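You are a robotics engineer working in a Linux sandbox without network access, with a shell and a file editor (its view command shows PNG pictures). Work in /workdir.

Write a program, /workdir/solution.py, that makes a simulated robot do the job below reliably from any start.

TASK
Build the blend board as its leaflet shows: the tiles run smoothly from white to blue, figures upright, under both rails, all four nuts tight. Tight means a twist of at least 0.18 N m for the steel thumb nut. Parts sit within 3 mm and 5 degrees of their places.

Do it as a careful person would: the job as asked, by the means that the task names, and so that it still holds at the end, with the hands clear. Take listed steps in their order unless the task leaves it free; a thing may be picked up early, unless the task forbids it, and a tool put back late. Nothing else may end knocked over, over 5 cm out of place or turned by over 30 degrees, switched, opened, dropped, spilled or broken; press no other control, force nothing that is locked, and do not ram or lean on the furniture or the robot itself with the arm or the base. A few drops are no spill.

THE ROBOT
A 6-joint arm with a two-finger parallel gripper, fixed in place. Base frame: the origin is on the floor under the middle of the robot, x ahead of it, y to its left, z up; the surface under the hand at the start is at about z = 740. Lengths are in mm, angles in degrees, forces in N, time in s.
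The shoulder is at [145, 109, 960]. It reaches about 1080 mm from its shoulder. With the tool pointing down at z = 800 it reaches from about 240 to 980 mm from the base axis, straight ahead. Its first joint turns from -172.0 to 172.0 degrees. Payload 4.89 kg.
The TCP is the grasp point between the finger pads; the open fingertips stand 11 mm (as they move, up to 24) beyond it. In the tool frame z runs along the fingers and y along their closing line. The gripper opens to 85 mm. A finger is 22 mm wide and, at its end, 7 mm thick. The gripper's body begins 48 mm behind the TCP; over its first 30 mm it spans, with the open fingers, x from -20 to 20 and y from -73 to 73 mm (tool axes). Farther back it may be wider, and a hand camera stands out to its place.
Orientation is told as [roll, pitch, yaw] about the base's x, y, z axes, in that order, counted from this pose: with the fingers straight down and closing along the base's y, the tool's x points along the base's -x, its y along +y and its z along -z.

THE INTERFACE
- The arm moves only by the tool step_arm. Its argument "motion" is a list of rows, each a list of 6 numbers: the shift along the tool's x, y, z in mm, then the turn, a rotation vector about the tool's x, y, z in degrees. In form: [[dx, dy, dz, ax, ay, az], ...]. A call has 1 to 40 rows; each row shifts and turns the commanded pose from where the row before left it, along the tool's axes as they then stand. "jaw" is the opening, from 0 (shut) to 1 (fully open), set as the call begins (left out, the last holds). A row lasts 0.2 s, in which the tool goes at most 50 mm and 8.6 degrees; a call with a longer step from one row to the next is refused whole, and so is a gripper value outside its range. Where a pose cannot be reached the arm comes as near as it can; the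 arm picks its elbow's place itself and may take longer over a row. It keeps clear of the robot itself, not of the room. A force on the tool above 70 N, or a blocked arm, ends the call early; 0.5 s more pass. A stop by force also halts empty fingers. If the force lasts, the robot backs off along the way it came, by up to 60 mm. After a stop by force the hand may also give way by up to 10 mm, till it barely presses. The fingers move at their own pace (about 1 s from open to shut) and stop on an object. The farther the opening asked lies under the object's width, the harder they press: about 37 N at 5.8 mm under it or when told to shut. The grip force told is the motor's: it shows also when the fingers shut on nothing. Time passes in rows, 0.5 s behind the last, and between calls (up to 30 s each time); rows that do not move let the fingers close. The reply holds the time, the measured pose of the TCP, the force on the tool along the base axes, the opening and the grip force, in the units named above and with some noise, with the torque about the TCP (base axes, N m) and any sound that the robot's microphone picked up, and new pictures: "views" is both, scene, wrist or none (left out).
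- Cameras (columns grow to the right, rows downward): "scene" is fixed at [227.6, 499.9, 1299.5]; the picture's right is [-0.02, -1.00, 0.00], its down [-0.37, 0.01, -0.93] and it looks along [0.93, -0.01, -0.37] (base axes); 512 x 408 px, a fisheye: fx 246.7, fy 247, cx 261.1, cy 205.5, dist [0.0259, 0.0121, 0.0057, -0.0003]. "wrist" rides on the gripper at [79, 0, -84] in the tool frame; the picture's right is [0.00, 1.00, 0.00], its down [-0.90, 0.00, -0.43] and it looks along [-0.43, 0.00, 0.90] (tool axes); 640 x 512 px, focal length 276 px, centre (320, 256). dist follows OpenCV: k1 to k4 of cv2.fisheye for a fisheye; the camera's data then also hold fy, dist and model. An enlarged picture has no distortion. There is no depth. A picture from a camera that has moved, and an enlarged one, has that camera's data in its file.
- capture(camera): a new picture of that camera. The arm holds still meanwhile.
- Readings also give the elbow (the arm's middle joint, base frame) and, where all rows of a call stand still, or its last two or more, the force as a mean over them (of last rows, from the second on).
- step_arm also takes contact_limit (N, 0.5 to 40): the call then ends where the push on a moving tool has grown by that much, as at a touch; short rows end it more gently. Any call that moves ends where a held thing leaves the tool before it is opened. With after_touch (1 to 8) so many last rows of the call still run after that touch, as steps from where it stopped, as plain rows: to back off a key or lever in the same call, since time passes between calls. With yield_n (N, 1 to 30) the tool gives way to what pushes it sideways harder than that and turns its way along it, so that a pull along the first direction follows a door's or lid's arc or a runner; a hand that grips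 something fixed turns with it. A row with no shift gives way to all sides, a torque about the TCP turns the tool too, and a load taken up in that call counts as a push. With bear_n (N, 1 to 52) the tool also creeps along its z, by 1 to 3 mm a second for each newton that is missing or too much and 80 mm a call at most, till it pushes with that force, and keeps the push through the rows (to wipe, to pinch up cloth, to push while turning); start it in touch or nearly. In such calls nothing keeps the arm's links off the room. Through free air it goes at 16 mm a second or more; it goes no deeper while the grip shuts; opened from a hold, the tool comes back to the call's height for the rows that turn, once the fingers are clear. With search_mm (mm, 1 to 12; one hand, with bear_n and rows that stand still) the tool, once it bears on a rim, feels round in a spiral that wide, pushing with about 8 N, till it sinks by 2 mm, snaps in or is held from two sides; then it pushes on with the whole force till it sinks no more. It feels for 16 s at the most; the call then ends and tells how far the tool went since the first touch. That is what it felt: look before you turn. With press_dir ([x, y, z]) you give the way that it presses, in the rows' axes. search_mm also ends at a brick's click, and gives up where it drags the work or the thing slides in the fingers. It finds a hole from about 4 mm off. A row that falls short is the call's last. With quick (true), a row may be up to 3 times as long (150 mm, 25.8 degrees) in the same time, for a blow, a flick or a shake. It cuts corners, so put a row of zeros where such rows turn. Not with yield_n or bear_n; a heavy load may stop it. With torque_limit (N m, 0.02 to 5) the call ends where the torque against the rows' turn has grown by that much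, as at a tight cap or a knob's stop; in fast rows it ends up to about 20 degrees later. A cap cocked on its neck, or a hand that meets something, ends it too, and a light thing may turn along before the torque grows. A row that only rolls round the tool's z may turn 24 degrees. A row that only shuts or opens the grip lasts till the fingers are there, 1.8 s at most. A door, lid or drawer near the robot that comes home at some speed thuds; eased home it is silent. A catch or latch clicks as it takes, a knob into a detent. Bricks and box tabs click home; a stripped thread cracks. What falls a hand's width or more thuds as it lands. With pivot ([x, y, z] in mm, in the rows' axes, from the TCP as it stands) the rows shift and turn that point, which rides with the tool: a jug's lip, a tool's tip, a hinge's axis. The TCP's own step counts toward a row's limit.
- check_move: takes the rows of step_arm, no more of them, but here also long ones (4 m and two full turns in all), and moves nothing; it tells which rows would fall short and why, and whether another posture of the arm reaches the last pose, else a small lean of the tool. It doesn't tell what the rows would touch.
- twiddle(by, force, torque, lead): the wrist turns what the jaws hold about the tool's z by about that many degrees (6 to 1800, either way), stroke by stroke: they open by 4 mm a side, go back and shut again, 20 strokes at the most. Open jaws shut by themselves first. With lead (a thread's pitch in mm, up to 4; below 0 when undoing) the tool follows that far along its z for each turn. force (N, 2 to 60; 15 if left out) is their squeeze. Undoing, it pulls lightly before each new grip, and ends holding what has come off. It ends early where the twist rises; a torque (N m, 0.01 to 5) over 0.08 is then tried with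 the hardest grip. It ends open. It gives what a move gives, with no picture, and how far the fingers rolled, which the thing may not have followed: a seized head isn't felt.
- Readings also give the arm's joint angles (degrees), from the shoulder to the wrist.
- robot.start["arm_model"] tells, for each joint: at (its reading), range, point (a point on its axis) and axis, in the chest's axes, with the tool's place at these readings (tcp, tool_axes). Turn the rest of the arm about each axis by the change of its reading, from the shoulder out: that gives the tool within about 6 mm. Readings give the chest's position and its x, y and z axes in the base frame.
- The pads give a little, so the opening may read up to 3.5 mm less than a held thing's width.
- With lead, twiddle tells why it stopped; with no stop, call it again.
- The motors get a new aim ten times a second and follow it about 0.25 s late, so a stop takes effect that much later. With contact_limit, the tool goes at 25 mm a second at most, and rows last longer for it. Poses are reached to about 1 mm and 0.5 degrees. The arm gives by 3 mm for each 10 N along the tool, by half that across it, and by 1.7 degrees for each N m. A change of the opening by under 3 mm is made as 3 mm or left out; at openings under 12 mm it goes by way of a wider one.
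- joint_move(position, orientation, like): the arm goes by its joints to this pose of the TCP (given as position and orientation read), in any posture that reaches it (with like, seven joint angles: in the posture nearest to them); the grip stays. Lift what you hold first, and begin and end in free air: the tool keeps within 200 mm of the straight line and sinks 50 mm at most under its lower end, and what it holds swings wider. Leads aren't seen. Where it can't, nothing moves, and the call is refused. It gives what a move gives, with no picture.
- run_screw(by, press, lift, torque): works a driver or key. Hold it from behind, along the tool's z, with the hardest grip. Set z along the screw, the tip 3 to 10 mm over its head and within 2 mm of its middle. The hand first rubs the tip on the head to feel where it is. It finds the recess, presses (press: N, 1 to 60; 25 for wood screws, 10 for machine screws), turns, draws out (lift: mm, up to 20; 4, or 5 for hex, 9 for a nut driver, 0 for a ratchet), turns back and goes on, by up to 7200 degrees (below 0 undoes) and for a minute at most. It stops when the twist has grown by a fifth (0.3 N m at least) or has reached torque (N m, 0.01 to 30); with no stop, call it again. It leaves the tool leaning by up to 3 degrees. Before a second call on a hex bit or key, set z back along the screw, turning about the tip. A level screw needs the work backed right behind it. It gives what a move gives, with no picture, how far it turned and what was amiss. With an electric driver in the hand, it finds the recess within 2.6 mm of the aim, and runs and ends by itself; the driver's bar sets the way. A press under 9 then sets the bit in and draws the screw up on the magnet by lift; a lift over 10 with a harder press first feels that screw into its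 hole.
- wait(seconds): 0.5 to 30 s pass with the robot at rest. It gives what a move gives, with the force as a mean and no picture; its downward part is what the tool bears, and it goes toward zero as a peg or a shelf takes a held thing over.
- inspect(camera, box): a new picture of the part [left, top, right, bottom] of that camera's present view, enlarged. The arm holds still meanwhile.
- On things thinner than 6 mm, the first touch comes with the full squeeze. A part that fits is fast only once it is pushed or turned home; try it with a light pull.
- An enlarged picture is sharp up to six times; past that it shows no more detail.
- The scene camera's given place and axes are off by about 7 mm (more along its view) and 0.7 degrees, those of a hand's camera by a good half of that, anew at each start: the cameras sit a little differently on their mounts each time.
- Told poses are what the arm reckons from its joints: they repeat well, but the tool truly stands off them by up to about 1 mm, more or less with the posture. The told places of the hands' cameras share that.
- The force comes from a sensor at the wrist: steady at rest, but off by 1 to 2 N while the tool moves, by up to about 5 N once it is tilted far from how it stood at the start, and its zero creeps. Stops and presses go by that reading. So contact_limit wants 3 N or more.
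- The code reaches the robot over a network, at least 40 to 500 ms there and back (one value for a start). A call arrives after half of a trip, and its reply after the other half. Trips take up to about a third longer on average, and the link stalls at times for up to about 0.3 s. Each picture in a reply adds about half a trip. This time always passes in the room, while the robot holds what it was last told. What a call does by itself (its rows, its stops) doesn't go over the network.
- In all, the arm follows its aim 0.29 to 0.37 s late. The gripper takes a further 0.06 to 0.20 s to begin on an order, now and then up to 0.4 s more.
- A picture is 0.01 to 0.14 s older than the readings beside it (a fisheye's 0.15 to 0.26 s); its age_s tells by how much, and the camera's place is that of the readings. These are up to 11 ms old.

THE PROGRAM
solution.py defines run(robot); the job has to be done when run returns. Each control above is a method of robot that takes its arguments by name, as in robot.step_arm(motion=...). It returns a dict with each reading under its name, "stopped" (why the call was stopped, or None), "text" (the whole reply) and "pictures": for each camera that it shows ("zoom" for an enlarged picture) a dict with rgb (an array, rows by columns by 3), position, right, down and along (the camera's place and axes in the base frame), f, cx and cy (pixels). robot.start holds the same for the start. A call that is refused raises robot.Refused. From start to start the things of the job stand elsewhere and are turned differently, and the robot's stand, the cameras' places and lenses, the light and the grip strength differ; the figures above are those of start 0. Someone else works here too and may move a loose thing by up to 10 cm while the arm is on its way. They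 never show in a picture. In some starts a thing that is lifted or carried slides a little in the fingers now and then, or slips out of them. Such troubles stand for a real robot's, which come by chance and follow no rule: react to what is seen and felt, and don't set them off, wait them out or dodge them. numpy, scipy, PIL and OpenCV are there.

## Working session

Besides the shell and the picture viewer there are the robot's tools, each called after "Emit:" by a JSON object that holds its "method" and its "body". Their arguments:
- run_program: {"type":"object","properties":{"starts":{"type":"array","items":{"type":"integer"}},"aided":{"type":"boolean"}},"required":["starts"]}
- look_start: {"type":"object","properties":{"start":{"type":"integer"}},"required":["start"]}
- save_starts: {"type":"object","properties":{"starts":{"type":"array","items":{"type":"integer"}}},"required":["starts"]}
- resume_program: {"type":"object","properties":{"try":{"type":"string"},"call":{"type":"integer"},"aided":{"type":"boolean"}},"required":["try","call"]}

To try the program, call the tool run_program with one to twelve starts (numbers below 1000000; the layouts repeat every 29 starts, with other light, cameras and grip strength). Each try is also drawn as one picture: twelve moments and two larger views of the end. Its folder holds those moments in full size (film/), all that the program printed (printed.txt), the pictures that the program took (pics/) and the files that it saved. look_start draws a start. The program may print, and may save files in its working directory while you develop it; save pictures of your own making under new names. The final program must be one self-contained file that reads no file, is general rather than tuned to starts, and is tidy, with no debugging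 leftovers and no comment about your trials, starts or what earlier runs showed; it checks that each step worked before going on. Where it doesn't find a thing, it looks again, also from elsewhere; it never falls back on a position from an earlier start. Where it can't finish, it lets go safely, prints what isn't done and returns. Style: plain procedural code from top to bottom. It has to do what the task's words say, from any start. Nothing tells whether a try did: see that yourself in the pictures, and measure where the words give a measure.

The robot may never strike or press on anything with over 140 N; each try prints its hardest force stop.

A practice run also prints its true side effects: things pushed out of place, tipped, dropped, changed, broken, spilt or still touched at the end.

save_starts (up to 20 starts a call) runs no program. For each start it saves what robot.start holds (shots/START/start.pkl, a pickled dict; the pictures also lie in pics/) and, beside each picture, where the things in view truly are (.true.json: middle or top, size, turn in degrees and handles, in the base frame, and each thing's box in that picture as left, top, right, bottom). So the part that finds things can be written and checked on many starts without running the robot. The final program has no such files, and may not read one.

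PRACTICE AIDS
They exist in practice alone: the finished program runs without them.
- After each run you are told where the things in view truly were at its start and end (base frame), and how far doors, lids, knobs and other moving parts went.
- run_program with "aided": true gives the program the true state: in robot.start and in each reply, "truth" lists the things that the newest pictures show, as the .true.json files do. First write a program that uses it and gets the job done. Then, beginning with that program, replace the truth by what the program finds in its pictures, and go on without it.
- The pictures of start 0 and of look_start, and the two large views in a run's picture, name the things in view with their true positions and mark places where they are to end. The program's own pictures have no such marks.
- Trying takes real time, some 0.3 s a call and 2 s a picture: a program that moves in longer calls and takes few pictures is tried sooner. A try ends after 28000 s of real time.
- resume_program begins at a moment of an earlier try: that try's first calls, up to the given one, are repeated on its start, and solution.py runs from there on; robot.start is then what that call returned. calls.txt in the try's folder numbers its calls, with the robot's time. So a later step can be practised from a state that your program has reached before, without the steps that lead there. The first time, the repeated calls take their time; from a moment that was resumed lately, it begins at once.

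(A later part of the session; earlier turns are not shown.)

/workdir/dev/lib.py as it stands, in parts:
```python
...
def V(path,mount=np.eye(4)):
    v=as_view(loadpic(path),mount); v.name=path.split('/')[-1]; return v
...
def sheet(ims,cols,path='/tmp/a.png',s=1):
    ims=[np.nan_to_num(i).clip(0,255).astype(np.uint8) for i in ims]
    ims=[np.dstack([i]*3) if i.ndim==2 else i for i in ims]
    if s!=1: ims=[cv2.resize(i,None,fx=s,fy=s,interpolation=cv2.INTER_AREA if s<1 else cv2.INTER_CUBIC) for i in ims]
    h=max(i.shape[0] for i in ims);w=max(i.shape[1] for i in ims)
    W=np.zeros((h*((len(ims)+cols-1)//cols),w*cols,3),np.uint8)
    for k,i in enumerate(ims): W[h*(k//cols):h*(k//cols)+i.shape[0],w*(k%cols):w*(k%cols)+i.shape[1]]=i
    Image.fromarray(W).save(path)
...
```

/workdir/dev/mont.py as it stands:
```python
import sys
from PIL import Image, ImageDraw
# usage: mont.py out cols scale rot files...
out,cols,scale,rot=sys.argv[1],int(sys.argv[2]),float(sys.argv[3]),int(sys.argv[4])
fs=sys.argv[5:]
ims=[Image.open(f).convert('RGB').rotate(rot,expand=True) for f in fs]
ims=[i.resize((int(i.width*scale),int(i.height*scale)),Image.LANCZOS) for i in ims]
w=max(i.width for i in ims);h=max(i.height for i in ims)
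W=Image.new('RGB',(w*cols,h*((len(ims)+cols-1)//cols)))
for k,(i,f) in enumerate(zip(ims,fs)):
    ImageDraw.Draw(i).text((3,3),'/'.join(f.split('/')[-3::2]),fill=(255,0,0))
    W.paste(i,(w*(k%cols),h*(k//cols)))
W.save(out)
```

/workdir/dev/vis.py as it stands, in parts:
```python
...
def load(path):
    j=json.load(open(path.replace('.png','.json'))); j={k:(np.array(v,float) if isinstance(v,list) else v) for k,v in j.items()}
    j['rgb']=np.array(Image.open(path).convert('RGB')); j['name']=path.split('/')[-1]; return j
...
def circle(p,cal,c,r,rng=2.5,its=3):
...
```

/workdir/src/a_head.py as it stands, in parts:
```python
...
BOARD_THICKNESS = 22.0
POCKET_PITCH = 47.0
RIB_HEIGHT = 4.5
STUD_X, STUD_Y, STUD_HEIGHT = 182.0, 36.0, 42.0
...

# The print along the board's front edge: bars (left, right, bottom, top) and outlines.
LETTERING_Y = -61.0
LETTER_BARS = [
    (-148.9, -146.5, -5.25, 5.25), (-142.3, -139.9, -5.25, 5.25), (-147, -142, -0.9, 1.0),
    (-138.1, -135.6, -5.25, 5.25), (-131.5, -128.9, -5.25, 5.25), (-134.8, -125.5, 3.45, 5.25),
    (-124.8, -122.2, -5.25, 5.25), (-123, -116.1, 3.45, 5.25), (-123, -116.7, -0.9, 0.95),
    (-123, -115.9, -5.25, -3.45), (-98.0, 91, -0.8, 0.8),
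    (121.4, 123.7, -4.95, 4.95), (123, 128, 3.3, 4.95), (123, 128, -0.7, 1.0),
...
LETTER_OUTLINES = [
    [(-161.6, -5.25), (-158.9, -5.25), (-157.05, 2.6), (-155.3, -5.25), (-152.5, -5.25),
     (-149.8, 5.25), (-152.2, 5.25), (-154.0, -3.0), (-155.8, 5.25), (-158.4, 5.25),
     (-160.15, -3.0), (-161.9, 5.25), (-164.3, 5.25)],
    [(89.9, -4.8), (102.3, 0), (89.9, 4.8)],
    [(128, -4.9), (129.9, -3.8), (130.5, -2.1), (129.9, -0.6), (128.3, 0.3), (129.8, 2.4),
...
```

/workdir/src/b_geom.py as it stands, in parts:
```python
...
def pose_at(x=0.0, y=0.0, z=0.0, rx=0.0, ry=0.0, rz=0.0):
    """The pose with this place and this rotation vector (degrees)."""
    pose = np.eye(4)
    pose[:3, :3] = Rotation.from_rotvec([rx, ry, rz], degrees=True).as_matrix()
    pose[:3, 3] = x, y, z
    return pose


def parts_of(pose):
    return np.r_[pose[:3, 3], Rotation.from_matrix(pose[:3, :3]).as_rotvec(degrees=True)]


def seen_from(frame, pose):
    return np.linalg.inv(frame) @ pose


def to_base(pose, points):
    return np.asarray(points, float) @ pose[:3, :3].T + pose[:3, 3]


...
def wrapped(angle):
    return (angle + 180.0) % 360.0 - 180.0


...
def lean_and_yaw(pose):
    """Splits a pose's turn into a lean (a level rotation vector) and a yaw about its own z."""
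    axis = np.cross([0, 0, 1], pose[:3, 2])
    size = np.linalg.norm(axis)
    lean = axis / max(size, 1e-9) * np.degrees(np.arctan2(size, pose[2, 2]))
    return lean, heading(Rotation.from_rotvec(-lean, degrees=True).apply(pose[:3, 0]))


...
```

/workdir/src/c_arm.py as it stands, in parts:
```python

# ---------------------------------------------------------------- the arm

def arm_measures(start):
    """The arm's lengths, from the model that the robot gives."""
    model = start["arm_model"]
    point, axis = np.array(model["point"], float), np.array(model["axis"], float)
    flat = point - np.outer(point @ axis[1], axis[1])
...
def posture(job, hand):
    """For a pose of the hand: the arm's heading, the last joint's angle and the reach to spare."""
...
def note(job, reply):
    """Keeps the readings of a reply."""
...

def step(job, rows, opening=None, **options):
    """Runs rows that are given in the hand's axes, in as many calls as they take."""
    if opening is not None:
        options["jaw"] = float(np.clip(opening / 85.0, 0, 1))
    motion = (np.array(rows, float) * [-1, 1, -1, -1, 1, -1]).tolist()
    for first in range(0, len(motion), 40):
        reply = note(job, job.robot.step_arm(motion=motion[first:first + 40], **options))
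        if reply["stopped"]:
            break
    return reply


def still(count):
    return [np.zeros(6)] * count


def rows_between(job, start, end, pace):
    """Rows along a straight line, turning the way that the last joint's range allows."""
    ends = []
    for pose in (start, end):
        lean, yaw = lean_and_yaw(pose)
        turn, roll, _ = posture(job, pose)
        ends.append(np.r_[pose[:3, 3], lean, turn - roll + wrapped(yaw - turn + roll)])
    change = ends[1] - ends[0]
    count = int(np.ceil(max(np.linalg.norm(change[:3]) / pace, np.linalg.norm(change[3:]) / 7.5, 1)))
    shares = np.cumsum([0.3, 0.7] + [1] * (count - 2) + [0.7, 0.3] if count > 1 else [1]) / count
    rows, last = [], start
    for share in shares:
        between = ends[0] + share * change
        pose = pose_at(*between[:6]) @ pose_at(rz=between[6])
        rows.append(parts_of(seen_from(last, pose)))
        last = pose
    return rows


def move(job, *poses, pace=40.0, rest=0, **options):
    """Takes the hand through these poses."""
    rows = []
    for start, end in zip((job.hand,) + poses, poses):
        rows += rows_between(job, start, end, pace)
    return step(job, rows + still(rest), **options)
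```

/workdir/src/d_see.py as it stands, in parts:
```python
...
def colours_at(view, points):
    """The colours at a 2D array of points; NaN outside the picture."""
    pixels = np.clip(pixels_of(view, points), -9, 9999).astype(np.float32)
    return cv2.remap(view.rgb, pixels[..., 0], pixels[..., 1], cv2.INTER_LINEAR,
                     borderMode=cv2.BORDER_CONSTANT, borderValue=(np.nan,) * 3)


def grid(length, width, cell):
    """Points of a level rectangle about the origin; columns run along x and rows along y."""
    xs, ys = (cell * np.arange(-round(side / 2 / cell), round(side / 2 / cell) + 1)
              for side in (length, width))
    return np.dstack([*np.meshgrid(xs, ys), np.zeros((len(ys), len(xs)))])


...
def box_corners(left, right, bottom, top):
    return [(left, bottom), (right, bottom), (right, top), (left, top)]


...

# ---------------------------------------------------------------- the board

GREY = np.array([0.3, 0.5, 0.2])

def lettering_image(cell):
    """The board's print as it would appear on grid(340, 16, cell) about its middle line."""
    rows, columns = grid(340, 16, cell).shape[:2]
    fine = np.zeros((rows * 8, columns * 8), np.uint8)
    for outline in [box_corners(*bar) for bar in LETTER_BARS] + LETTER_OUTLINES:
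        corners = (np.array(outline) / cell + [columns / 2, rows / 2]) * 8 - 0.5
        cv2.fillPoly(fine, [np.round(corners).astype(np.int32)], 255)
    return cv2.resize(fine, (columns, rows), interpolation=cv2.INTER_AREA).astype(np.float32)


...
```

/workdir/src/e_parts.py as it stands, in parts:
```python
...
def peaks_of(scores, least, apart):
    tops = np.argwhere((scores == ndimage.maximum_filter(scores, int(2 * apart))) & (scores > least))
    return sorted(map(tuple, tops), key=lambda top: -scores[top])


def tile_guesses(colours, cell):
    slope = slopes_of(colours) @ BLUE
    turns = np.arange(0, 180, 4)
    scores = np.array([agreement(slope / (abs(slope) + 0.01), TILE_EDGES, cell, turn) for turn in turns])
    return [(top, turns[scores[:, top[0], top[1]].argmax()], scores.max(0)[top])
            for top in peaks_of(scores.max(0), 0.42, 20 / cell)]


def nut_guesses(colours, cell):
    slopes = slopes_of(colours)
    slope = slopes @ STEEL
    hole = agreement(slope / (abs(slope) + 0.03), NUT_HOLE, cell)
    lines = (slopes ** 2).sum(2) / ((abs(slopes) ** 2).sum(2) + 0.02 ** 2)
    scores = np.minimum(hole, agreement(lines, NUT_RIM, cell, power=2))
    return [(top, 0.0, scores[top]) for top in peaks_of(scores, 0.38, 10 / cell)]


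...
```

View /tmp/a.png

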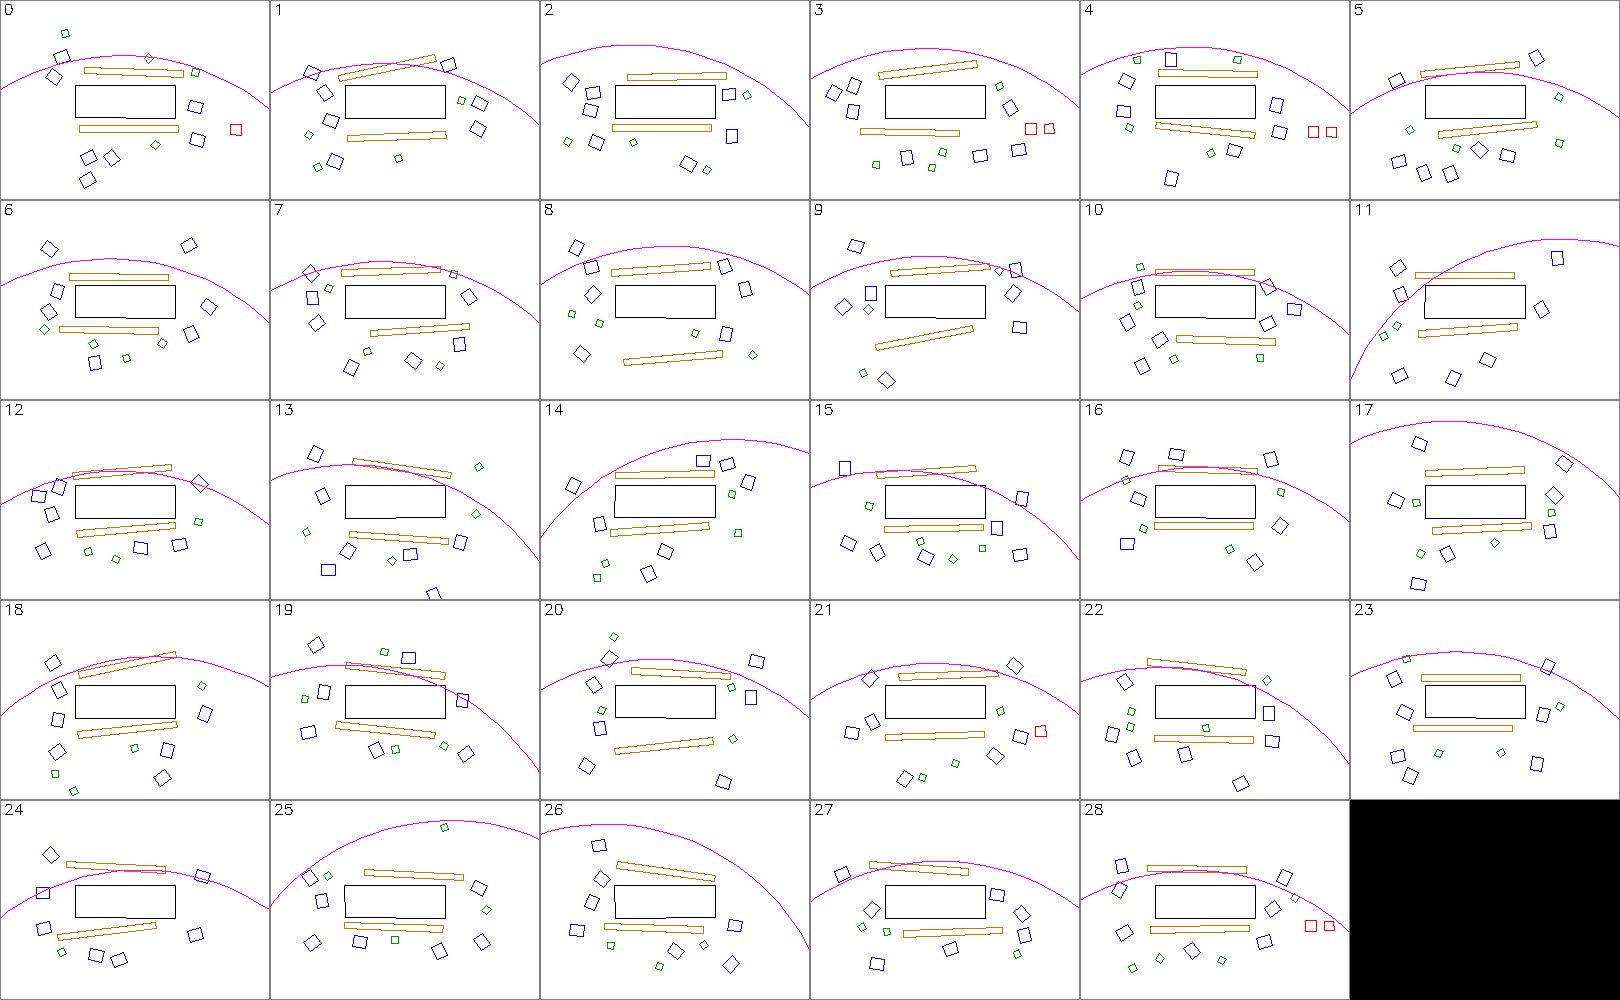

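```bash
cd /workdir && cat dev/r_collect.py; sed -n 1,25p dev/t7.py; python3 - <<'E'
import pickle
for s in (0,1,14):
    D=pickle.load(open(f'runs/006_start{s}/data.pkl','rb'))
    print(D.keys())
    T=D['T'] if isinstance(D['T'],list) else list(D['T'].values())
    for t in T:
        if not any(k in t['name'] for k in('tile','rail','nut')): print(s,t['name'],t['centre'],t['size'],t['yaw'])
E
ls runs/006_start0/pics/*wrist.png
```

```text
import pickle
def run(robot):
    job=new_job(robot)
    print(find_board(job)); print(calibrate(job),parts_of(job.mount).round(2),parts_of(job.board).round(2))
    T={};seen=set();log=[]
    for x,y in ((300,-230),(0,-230),(-300,-230),(-300,120),(0,120),(300,120)):
        v=look_from_above(job,to_base(job.board,[x,y,0]))
        if v is None: print('no vantage',x,y); continue
        log.append(('wide',x,y))
        for t in robot.wait(seconds=.5).get('truth',[]): T[(t['name'],tuple(t['centre']))]=t
        for k,t in T.items():
            l=to_local(job.board,t['centre'])
            if k not in seen and t['name'] in('canvas tile','steel thumb nut') and abs(l[0]-x)<=150 and (l[1]>-55)==(y>0):
                seen.add(k); look_closely(job,around(pose_at(*t['centre'],rz=lean_and_yaw(job.hand)[1]),100,100)); log.append(('zoom',t))
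    pickle.dump(dict(T=list(T.values()),log=log,mount=job.mount,board=job.board),open('data.pkl','wb'))
    print(len(seen))
exec(open('dev/lib.py').read())
import pickle
N={'canvas tile':'tile','clamp rail':'rail','steel thumb nut':'nut'}
for r in sys.argv[1:]:
    d=pickle.load(open(f'{r}/data.pkl','rb'))
    fs=sorted(glob.glob(f'{r}/pics/*.png'))[-len(d['log']):]
    T=[t for t in d['T'] if t['name'] in N];hit={i:[] for i in range(len(T))};false=[];zo=[];t0=time.time()
    for f,l in zip(fs,d['log']):
        v=V(f,d['mount'])
        if l[0]=='wide':
            for kind in SIZE:
                area=d['board']@pose_at(l[1],l[2],SIZE[kind][2]-22.4)
                for g,s in guesses_in(v,kind,area,*{'tile':(520,520,1.5),'nut':(520,520,1.0),'rail':(800,560,2)}[kind]):
                    m=[i for i,t in enumerate(T) if N[t['name']]==kind and np.hypot(*(g[:2,3]-t['centre'][:2]))<12]
                    if kind=='rail':
                        p=examine(v,kind,g);s=-1 if p is None or not m else np.hypot(*(p.pose[:2,3]-T[m[0]]['centre'][:2]))
                    if m:hit[m[0]].append(round(float(s),2))
                    else:false.append(f'{kind}{s:.2f}')
        else:
            t=l[1];kind=N[t['name']];area=pose_at(*t['centre'][:2],t['foot_top_z'][1])
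            G=guesses_in(v,kind,area,100,100,.8)
            p=G and examine(v,kind,G[0][0])
            if not p: zo.append(f'MISS {v.name} {kind}');continue
            zo.append(f"{G[0][1]:.2f}"+(f"/{p.figure}:{read_figure(v,p.pose)[0]:.2f}{'' if abs(wrapped(lean_and_yaw(p.pose)[1]-t['yaw']))<1.5 else 'YAW!'}" if kind=='tile' else ''))
    print(r[9:],*[f"{k}:{sorted(max(hit[i]+[-9]) for i in hit if N[T[i]['name']]==k)[:4]}" for k in SIZE],'F',false,round(time.time()-t0));print('    ',*sorted(zo,key=len))
dict_keys(['T', 'log', 'mount', 'board'])
0 blend board [801.0, 12.0, 772.0] [400.0, 130.0, 64.0] -88.0
0 blue pot lid [705.0, -436.0, 746.0] [43.0, 43.0, 12.0] -90.0
0 teal paint pot [705.0, -508.0, 762.0] [38.0, 38.0, 44.0] -90.0
0 white pot lid [781.0, -436.0, 746.0] [43.0, 43.0, 12.0] -90.0
0 blend board leaflet [1129.0, -10.0, 873.0] [420.0, 193.0, 265.0] -90.0
0 small retarder jar [857.0, -436.0, 771.0] [48.0, 48.0, 62.0] -90.0
0 small mist bottle [933.0, -436.0, 777.0] [36.0, 36.0, 74.0] -90.0
dict_keys(['T', 'log', 'mount', 'board'])
1 blend board [832.0, -62.0, 772.0] [400.0, 130.0, 64.0] -91.0
1 blue pot lid [705.0, -486.0, 746.0] [43.0, 43.0, 12.0] -90.0
1 teal paint pot [705.0, -558.0, 762.0] [38.0, 38.0, 44.0] -90.0
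1 white pot lid [781.0, -486.0, 746.0] [43.0, 43.0, 12.0] -90.0
1 blend board leaflet [1129.0, -60.0, 873.0] [420.0, 193.0, 265.0] -90.0
1 small retarder jar [857.0, -486.0, 771.0] [48.0, 48.0, 62.0] -90.0
1 small mist bottle [933.0, -486.0, 777.0] [36.0, 36.0, 74.0] -90.0
dict_keys(['T', 'log', 'mount', 'board'])
14 blend board [717.0, -305.0, 772.0] [400.0, 130.0, 64.0] -136.0
14 blue pot lid [332.0, -524.0, 746.0] [43.0, 43.0, 12.0] -135.0
14 teal paint pot [281.0, -575.0, 762.0] [38.0, 38.0, 44.0] -135.0
14 blend board leaflet [933.0, -522.0, 873.0] [420.0, 193.0, 265.0] -135.0
14 small mist bottle [493.0, -685.0, 777.0] [36.0, 36.0, 74.0] -135.0
14 small retarder jar [439.0, -631.0, 771.0] [48.0, 48.0, 62.0] -135.0
runs/006_start0/pics/000_wrist.png
runs/006_start0/pics/002_wrist.png
runs/006_start0/pics/005_wrist.png
runs/006_start0/pics/007_wrist.png
runs/006_start0/pics/010_wrist.png
runs/006_start0/pics/012_wrist.png
runs/006_start0/pics/015_wrist.png
runs/006_start0/pics/017_wrist.png
runs/006_start0/pics/020_wrist.png
runs/006_start0/pics/022_wrist.png
runs/006_start0/pics/025_wrist.png
runs/006_start0/pics/027_wrist.png
runs/006_start0/pics/030_wrist.png
runs/006_start0/pics/034_wrist.png
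runs/006_start0/pics/042_wrist.png
runs/006_start0/pics/046_wrist.png
runs/006_start0/pics/052_wrist.png
runs/006_start0/pics/057_wrist.png
```

```bash
cd /workdir && cat > dev/t9.py <<'E'
exec(open('dev/lib.py').read())
import pickle
ims=[]
for s in (0,1,14):
    r=f'runs/006_start{s}'
    d=pickle.load(open(f'{r}/data.pkl','rb'))
    fs=sorted(glob.glob(f'{r}/pics/*wrist.png'))[-3:]
    for f in fs:
        v=V(f,d['mount']);ims.append(v.rgb[::-1,::-1])
sheet(ims,3,s=.8)
E
python3 dev/t9.py
```

```text
(no output)
```

View /tmp/a.png

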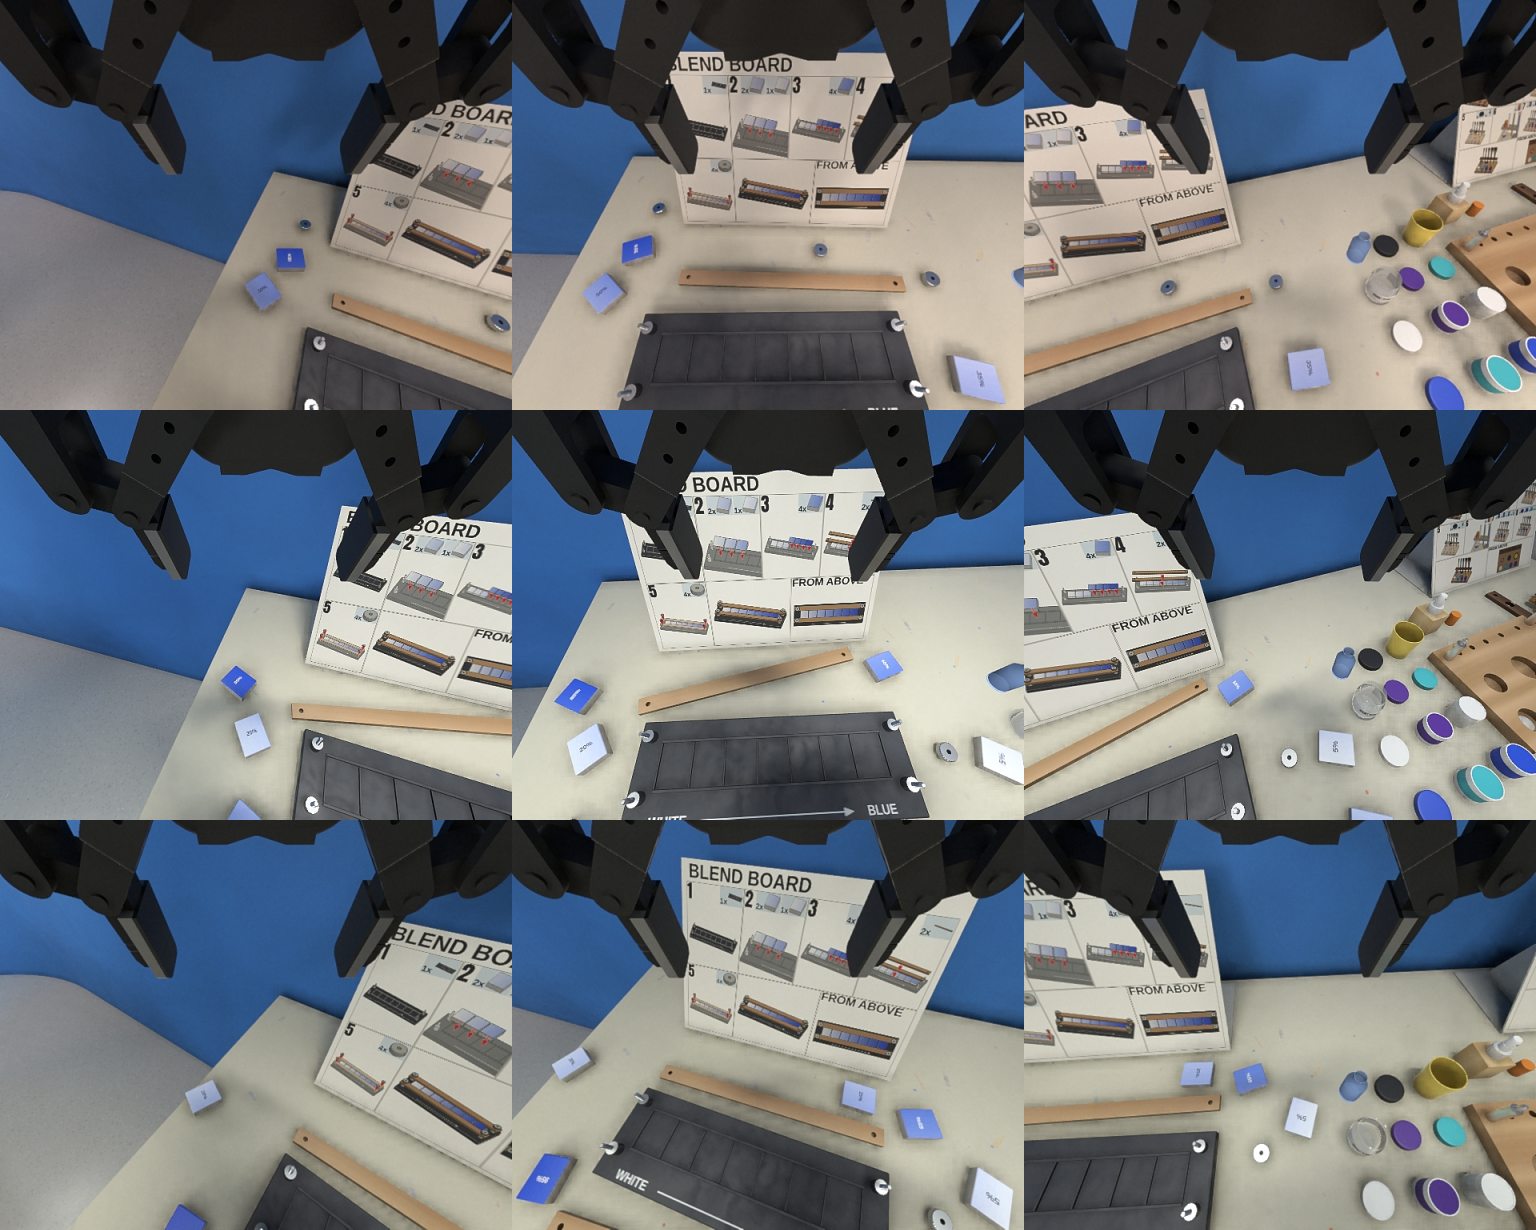

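```bash
cd /workdir && cat > dev/t9.py <<'E'
exec(open('dev/lib.py').read())
import pickle
ims=[]
for s in (0,1,14):
    r=f'runs/006_start{s}'
    d=pickle.load(open(f'{r}/data.pkl','rb'))
    L=[t for t in d['T'] if 'leaflet' in t['name']][0]
    foot=pose_at(*L['centre'][:2],740,rz=L['yaw'])@pose_at(y=-96.5)
    fs=sorted(glob.glob(f'{r}/pics/*wrist.png'))[-2:]
    for f in fs:
        v=V(f,d['mount']);im=np.nan_to_num(colours_at(v,to_base(foot@pose_at(rx=63),grid(480,200,.625)+[0,80,0]))).astype(np.uint8)[::-1].copy()
        for x in range(-200,201,50):
            for y in range(0,151,25): cv2.circle(im,(int((x+240)*1.6),int((180-y)*1.6)),1,(255,0,0),-1)
        ims.append(im)
sheet(ims,2)
E
python3 dev/t9.py
```

```text
(no output)
```

View /tmp/a.png

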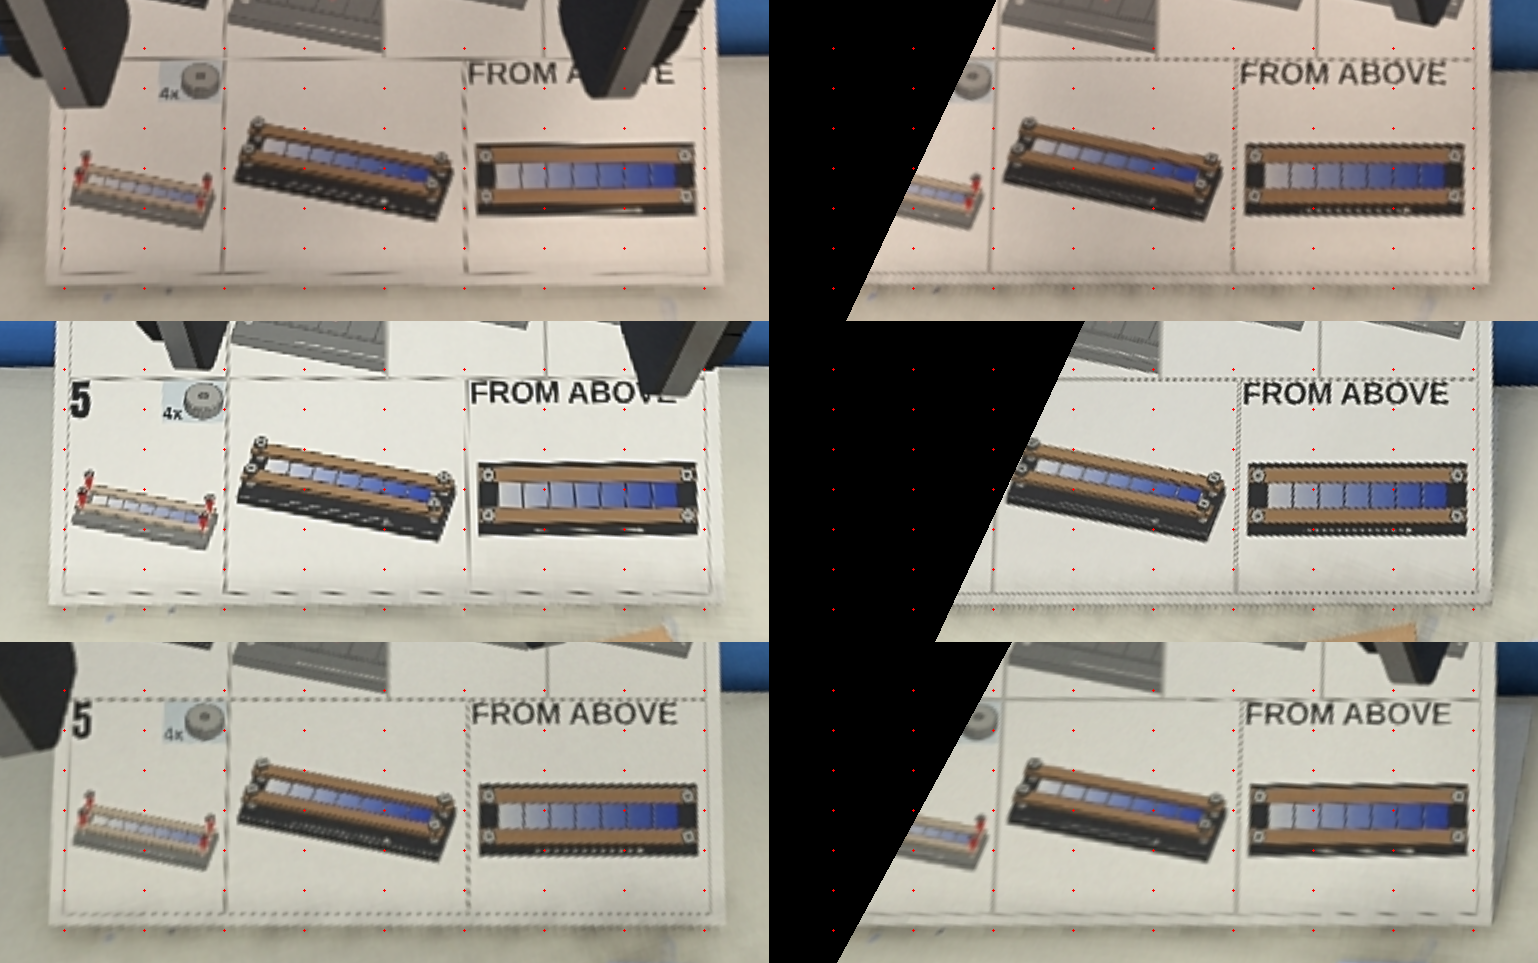

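```bash
cd /workdir && python3 dev/mont.py /tmp/a.png 4 0.55 0 runs/008_start2/pics/{216,276,279,282,285,288,290}_zoom.png runs/008_start2/pics/223_wrist.png
```

```text
(no output)
```

View /tmp/a.png

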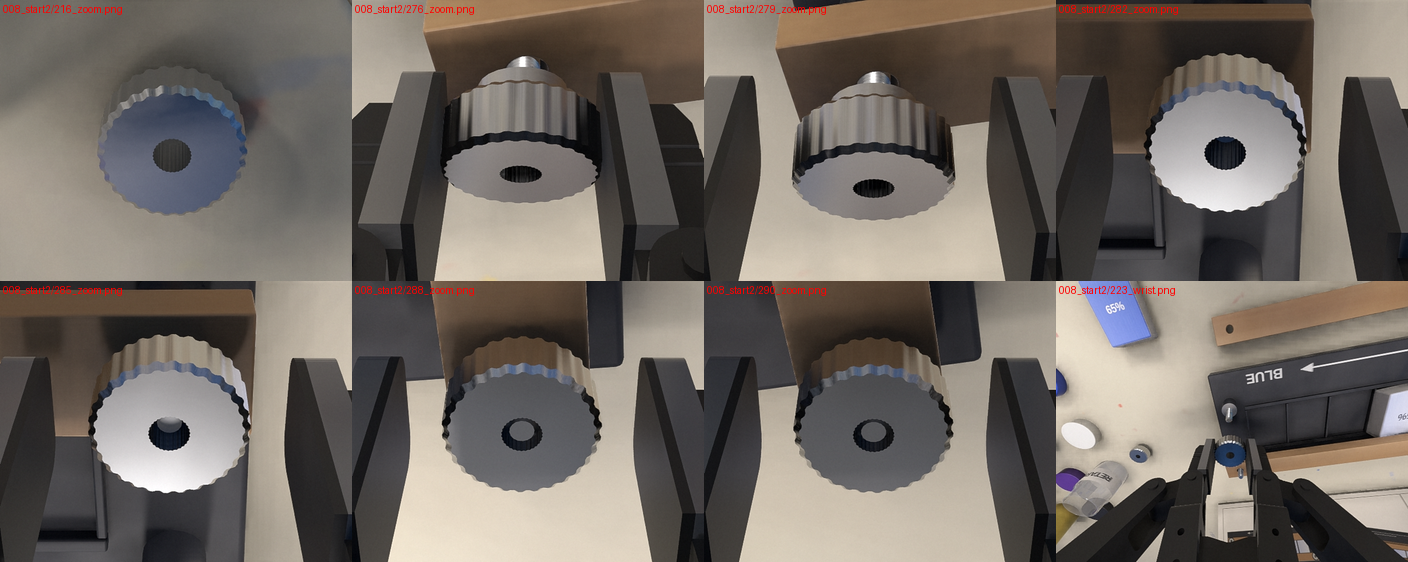

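```bash
cd /workdir && python3 -c "
from PIL import Image
import glob
fs=sorted(glob.glob('runs/008_start2/film/*.png'));print(Image.open(fs[0]).size)
fs=[fs[0]]+sorted(glob.glob('runs/009_start2/film/*.png'))[3:4]+['runs/008_start2/pics/000_scene.png']
W=Image.new('RGB',(1500,600))
for k,(f,b) in enumerate(zip(fs,[(150,150,250,270),(230,190,330,310),(150,150,250,270)])):
    i=Image.open(f).convert('RGB');s=i.width/512
    W.paste(i.crop([int(x*s) for x in b]).resize((500,600),Image.LANCZOS),(500*k,0))
W.save('/tmp/a.png')"
```

```text
(640, 400)
```

View /tmp/a.png

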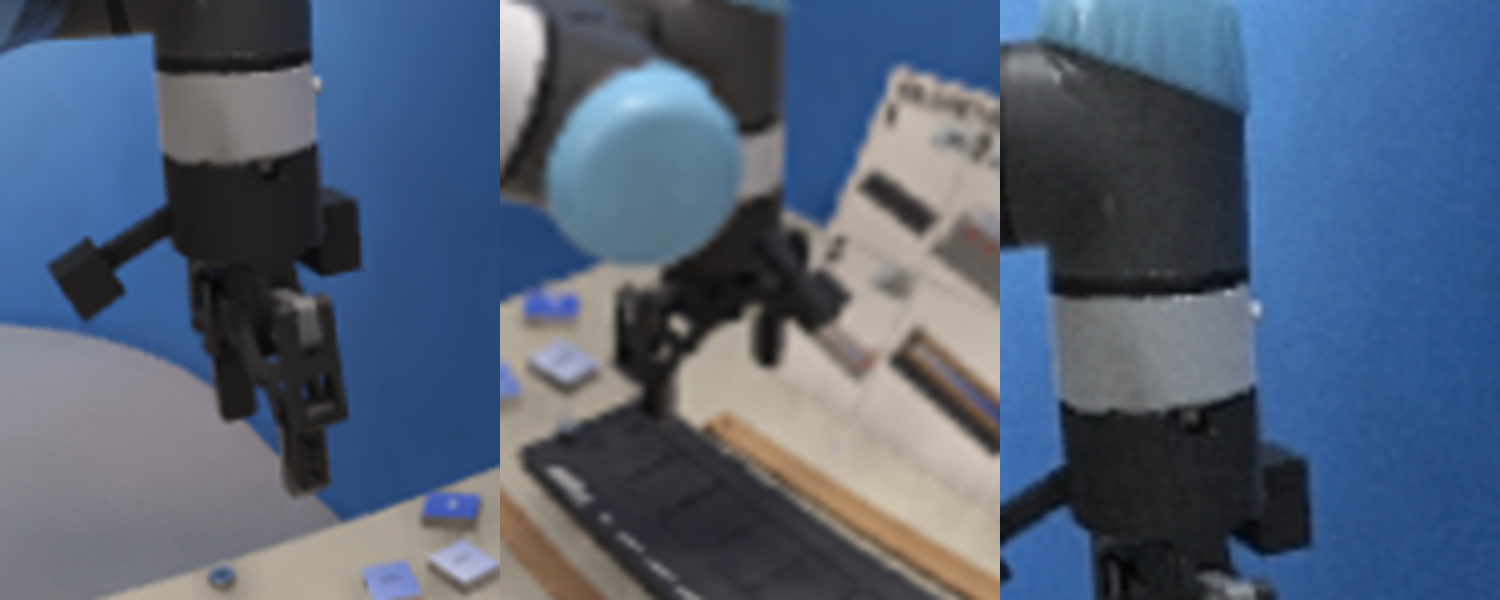

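```bash
cd /workdir && python3 - <<'E'
import re
def sub(f,a,b):
    s=open(f).read();assert a in s,(f,a);open(f,'w').write(s.replace(a,b))
# ---- arm
s=open('src/c_arm.py').read()
s=s[:s.index('def step(job')]+'''def step(job, rows, opening=None, **options):
    """Runs rows that are given in the hand's axes, and keeps track of the pose that the arm aims at."""
    if opening is not None:
        options["jaw"] = float(np.clip(opening / 85.0, 0, 1))
    motion = (np.array(rows, float) * [-1, 1, -1, -1, 1, -1]).tolist()
    for first in range(0, len(motion), 40):
        reply = note(job, job.robot.step_arm(motion=motion[first:first + 40], **options))
        if reply["stopped"]:
            break
    for row in rows:
        job.aim = job.aim @ pose_at(*row)
    if reply["stopped"] or not close_to(job.aim, job.hand, 2.5, 1.5):
        job.aim = job.hand
    if reply["stopped"] and "contact_limit" not in options: D("STOP", reply["stopped"], reply.get("sound"))  #D
    if job.held and abs(job.width - job.held.width) > 3.5:
        job.lost_at, name, job.held = job.hand, job.held.kind, None
        raise Setback(f"the {name} is not in the fingers")
    return reply


def still(count):
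    return [np.zeros(6)] * count


def poses_between(job, start, end, pace):
    """Poses along a straight line, turning the way that the last joint's range allows."""
    ends = []
    for pose in (start, end):
        lean, yaw = lean_and_yaw(pose)
        turn, roll, _ = posture(job, pose)
        ends.append(np.r_[pose[:3, 3], lean, turn - roll + wrapped(yaw - turn + roll)])
    change = ends[1] - ends[0]
    shift, spin = np.linalg.norm(change[:3]), np.linalg.norm(change[3:])
    count = int(np.ceil(max(shift / pace, spin / min(7.5, 1.5 * pace), 1)))
    shares = np.cumsum([0.3, 0.7] + [1] * (count - 2) + [0.7, 0.3] if count > 1 else [1]) / count
    return [pose_at(*between[:6]) @ pose_at(rz=between[6]) for between in ends[0] + np.outer(shares, change)]


def path_through(job, poses, pace):
    return [poses[0]] + [pose for ends in zip(poses, poses[1:]) for pose in poses_between(job, *ends, pace)]


def move(job, *poses, pace=40.0, rest=0, **options):
    """Takes the hand through these poses at pace mm a row. Tells whether it got there without a touch."""
    path = path_through(job, (job.aim,) + poses, pace)
    rows = [parts_of(seen_from(*pair)) for pair in zip(path, path[1:])]
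    stopped = step(job, rows + still(rest), **options)["stopped"]
    if stopped and "contact_limit" not in options:
        raise Setback(stopped)
    return not stopped


def settle(job, hand, shift=0.3, turn=0.2):
    """Comes to a pose more exactly than one move does. The joints ignore tiny steps, so each try starts afresh."""
    for _ in range(10):
        move(job, pose_at(-2, 2, 3) @ hand @ pose_at(rx=0.6, ry=0.4, rz=0.8), hand, rest=1)
        error = parts_of(seen_from(hand, job.hand))
        if np.hypot(*error[:2]) < shift and abs(error[5]) < turn:
            break
        job.aim = job.aim @ pose_at(*0.5 * error)
    job.tries = _ + 1  #D
'''
s=s.replace('''# ---------------------------------------------------------------- the arm
''','''# ---------------------------------------------------------------- the arm

class Setback(Exception):
    """A step has not worked."""

''')
open('src/c_arm.py','w').write(s)
open('src/b_geom.py','a').write('''

def close_to(a, b, shift, turn):
    change = parts_of(seen_from(a, b))
    return np.linalg.norm(change[:3]) < shift and np.linalg.norm(change[3:]) < turn
''')
sub('src/a_head.py','RIB_HEIGHT = 4.5','RIB_HEIGHT = 4.0')
sub('src/a_head.py','''# The print along''','''# The leaflet is a leaning sheet; the outlines are those of its two dark pictures of the finished board.
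LEAFLET_SIZE = (420.0, 193.0, 265.0)
LEAFLET_SLOPE = 63.0
LEAFLET_PICTURES = [[(-92, 67), (36, 42), (46, 75), (39, 85), (-80, 106)],
                    [(59, 46), (196, 46), (196, 92), (59, 92)]]

# The print along''')
sub('src/e_parts.py','peaks_of(scores.max(0), 0.42,','peaks_of(scores.max(0), 0.5,')
sub('src/e_parts.py','peaks_of(scores, 0.38,','peaks_of(scores, 0.45,')
sub('src/d_see.py','''def lettering_image(cell):
    """The board's print as it would appear on grid(340, 16, cell) about its middle line."""
    rows, columns = grid(340, 16, cell).shape[:2]
    fine = np.zeros((rows * 8, columns * 8), np.uint8)
    for outline in [box_corners(*bar) for bar in LETTER_BARS] + LETTER_OUTLINES:
        corners = (np.array(outline) / cell + [columns / 2, rows / 2]) * 8 - 0.5
        cv2.fillPoly(fine, [np.round(corners).astype(np.int32)], 255)
    return cv2.resize(fine, (columns, rows), interpolation=cv2.INTER_AREA).astype(np.float32)
''','''def image_of(outlines, length, width, cell):
    """Filled outlines as they would appear on grid(length, width, cell)."""
    rows, columns = grid(length, width, cell).shape[:2]
    fine = np.zeros((rows * 8, columns * 8), np.uint8)
    for outline in outlines:
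        corners = (np.array(outline) / cell + [columns / 2, rows / 2]) * 8 - 0.5
        cv2.fillPoly(fine, [np.round(corners).astype(np.int32)], 255)
    return cv2.resize(fine, (columns, rows), interpolation=cv2.INTER_AREA).astype(np.float32)


def lettering_image(cell):
    return image_of([box_corners(*bar) for bar in LETTER_BARS] + LETTER_OUTLINES, 340, 16, cell)
''')
sub('src/d_see.py','- the board\n','- the board and the leaflet\n')
open('src/d_see.py','a').write('''

def match_leaflet(view, board):
    """Seeks the leaflet behind the board. Gives the likeness and the pose of the middle of its foot."""
    middle = np.array([52, 72])
    template = 255 - image_of([outline - middle for outline in LEAFLET_PICTURES], 306, 96, 3.0)
    points = grid(800, 96, 3.0) + [*middle, 0]
    best = (-1.0, None)
    for turn in range(-42, 43, 3):
        for behind in range(60, 400, 5):
            foot = board @ pose_at(z=-BOARD_THICKNESS, rz=turn) @ pose_at(y=behind)
            red = colours_at(view, to_base(foot @ pose_at(rx=LEAFLET_SLOPE), points))[..., 0]
            likeness = cv2.matchTemplate(np.nan_to_num(red), template, cv2.TM_CCOEFF_NORMED)[0]
            if likeness.max() > best[0]:
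                best = (likeness.max(), foot @ pose_at(x=3.0 * (likeness.argmax() - len(likeness) // 2)))
    return best
''')
E
cat > dev/t9.py <<'E'
exec(open('dev/lib.py').read())
import pickle
for s in (0,1,14):
    r=f'runs/006_start{s}'
    d=pickle.load(open(f'{r}/data.pkl','rb'))
    L=[t for t in d['T'] if 'leaflet' in t['name']][0]
    foot=pose_at(*L['centre'][:2],740,rz=L['yaw'])@pose_at(y=-96.5)
    fs=sorted(glob.glob(f'{r}/pics/*wrist.png'))
    for f in fs[1:2]+fs[-5:]:
        t=time.time();l,p=match_leaflet(V(f,d['mount']),d['board']);print(s,f[-13:],round(float(l),2),parts_of(seen_from(foot,p))[[0,1,5]],round(time.time()-t,1))
E
python3 dev/t9.py
```

```text
0 002_wrist.png 0.77 [-3.64 -4.28  1.96] 2.2
0 034_wrist.png 0.89 [-4.02 -0.38 -1.04] 2.2
0 042_wrist.png 0.28 [-7.38  4.06 19.96] 2.2
0 046_wrist.png 0.5 [-150.15  -10.25    4.96] 2.3
0 052_wrist.png 0.85 [-4.02 -0.38 -1.04] 2.3
0 057_wrist.png 0.88 [-4.02 -0.38 -1.04] 2.3
1 002_wrist.png 0.56 [-0.59 -3.48  1.93] 2.3
1 035_wrist.png 0.87 [-0.59 -3.48  1.93] 2.2
1 040_wrist.png 0.42 [-0.59 -3.48  1.93] 2.2
1 048_wrist.png 0.53 [-148.45  -10.78    4.93] 2.2
1 054_wrist.png 0.83 [-0.59 -3.48  1.93] 2.2
1 057_wrist.png 0.66 [ 2.4  -3.38  1.93] 2.2
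14 002_wrist.png 0.27 [ 46.12 -67.41 -43.45] 2.2
14 034_wrist.png 0.43 [ 0.86 -2.96  1.55] 2.2
14 040_wrist.png 0.28 [-49.25 -45.94 -43.45] 2.3
14 047_wrist.png 0.54 [-123.74  207.04  -13.45] 2.2
14 052_wrist.png 0.88 [ 0.86 -2.96  1.55] 2.2
14 056_wrist.png 0.87 [ 3.86 -2.88  1.55] 2.2
```

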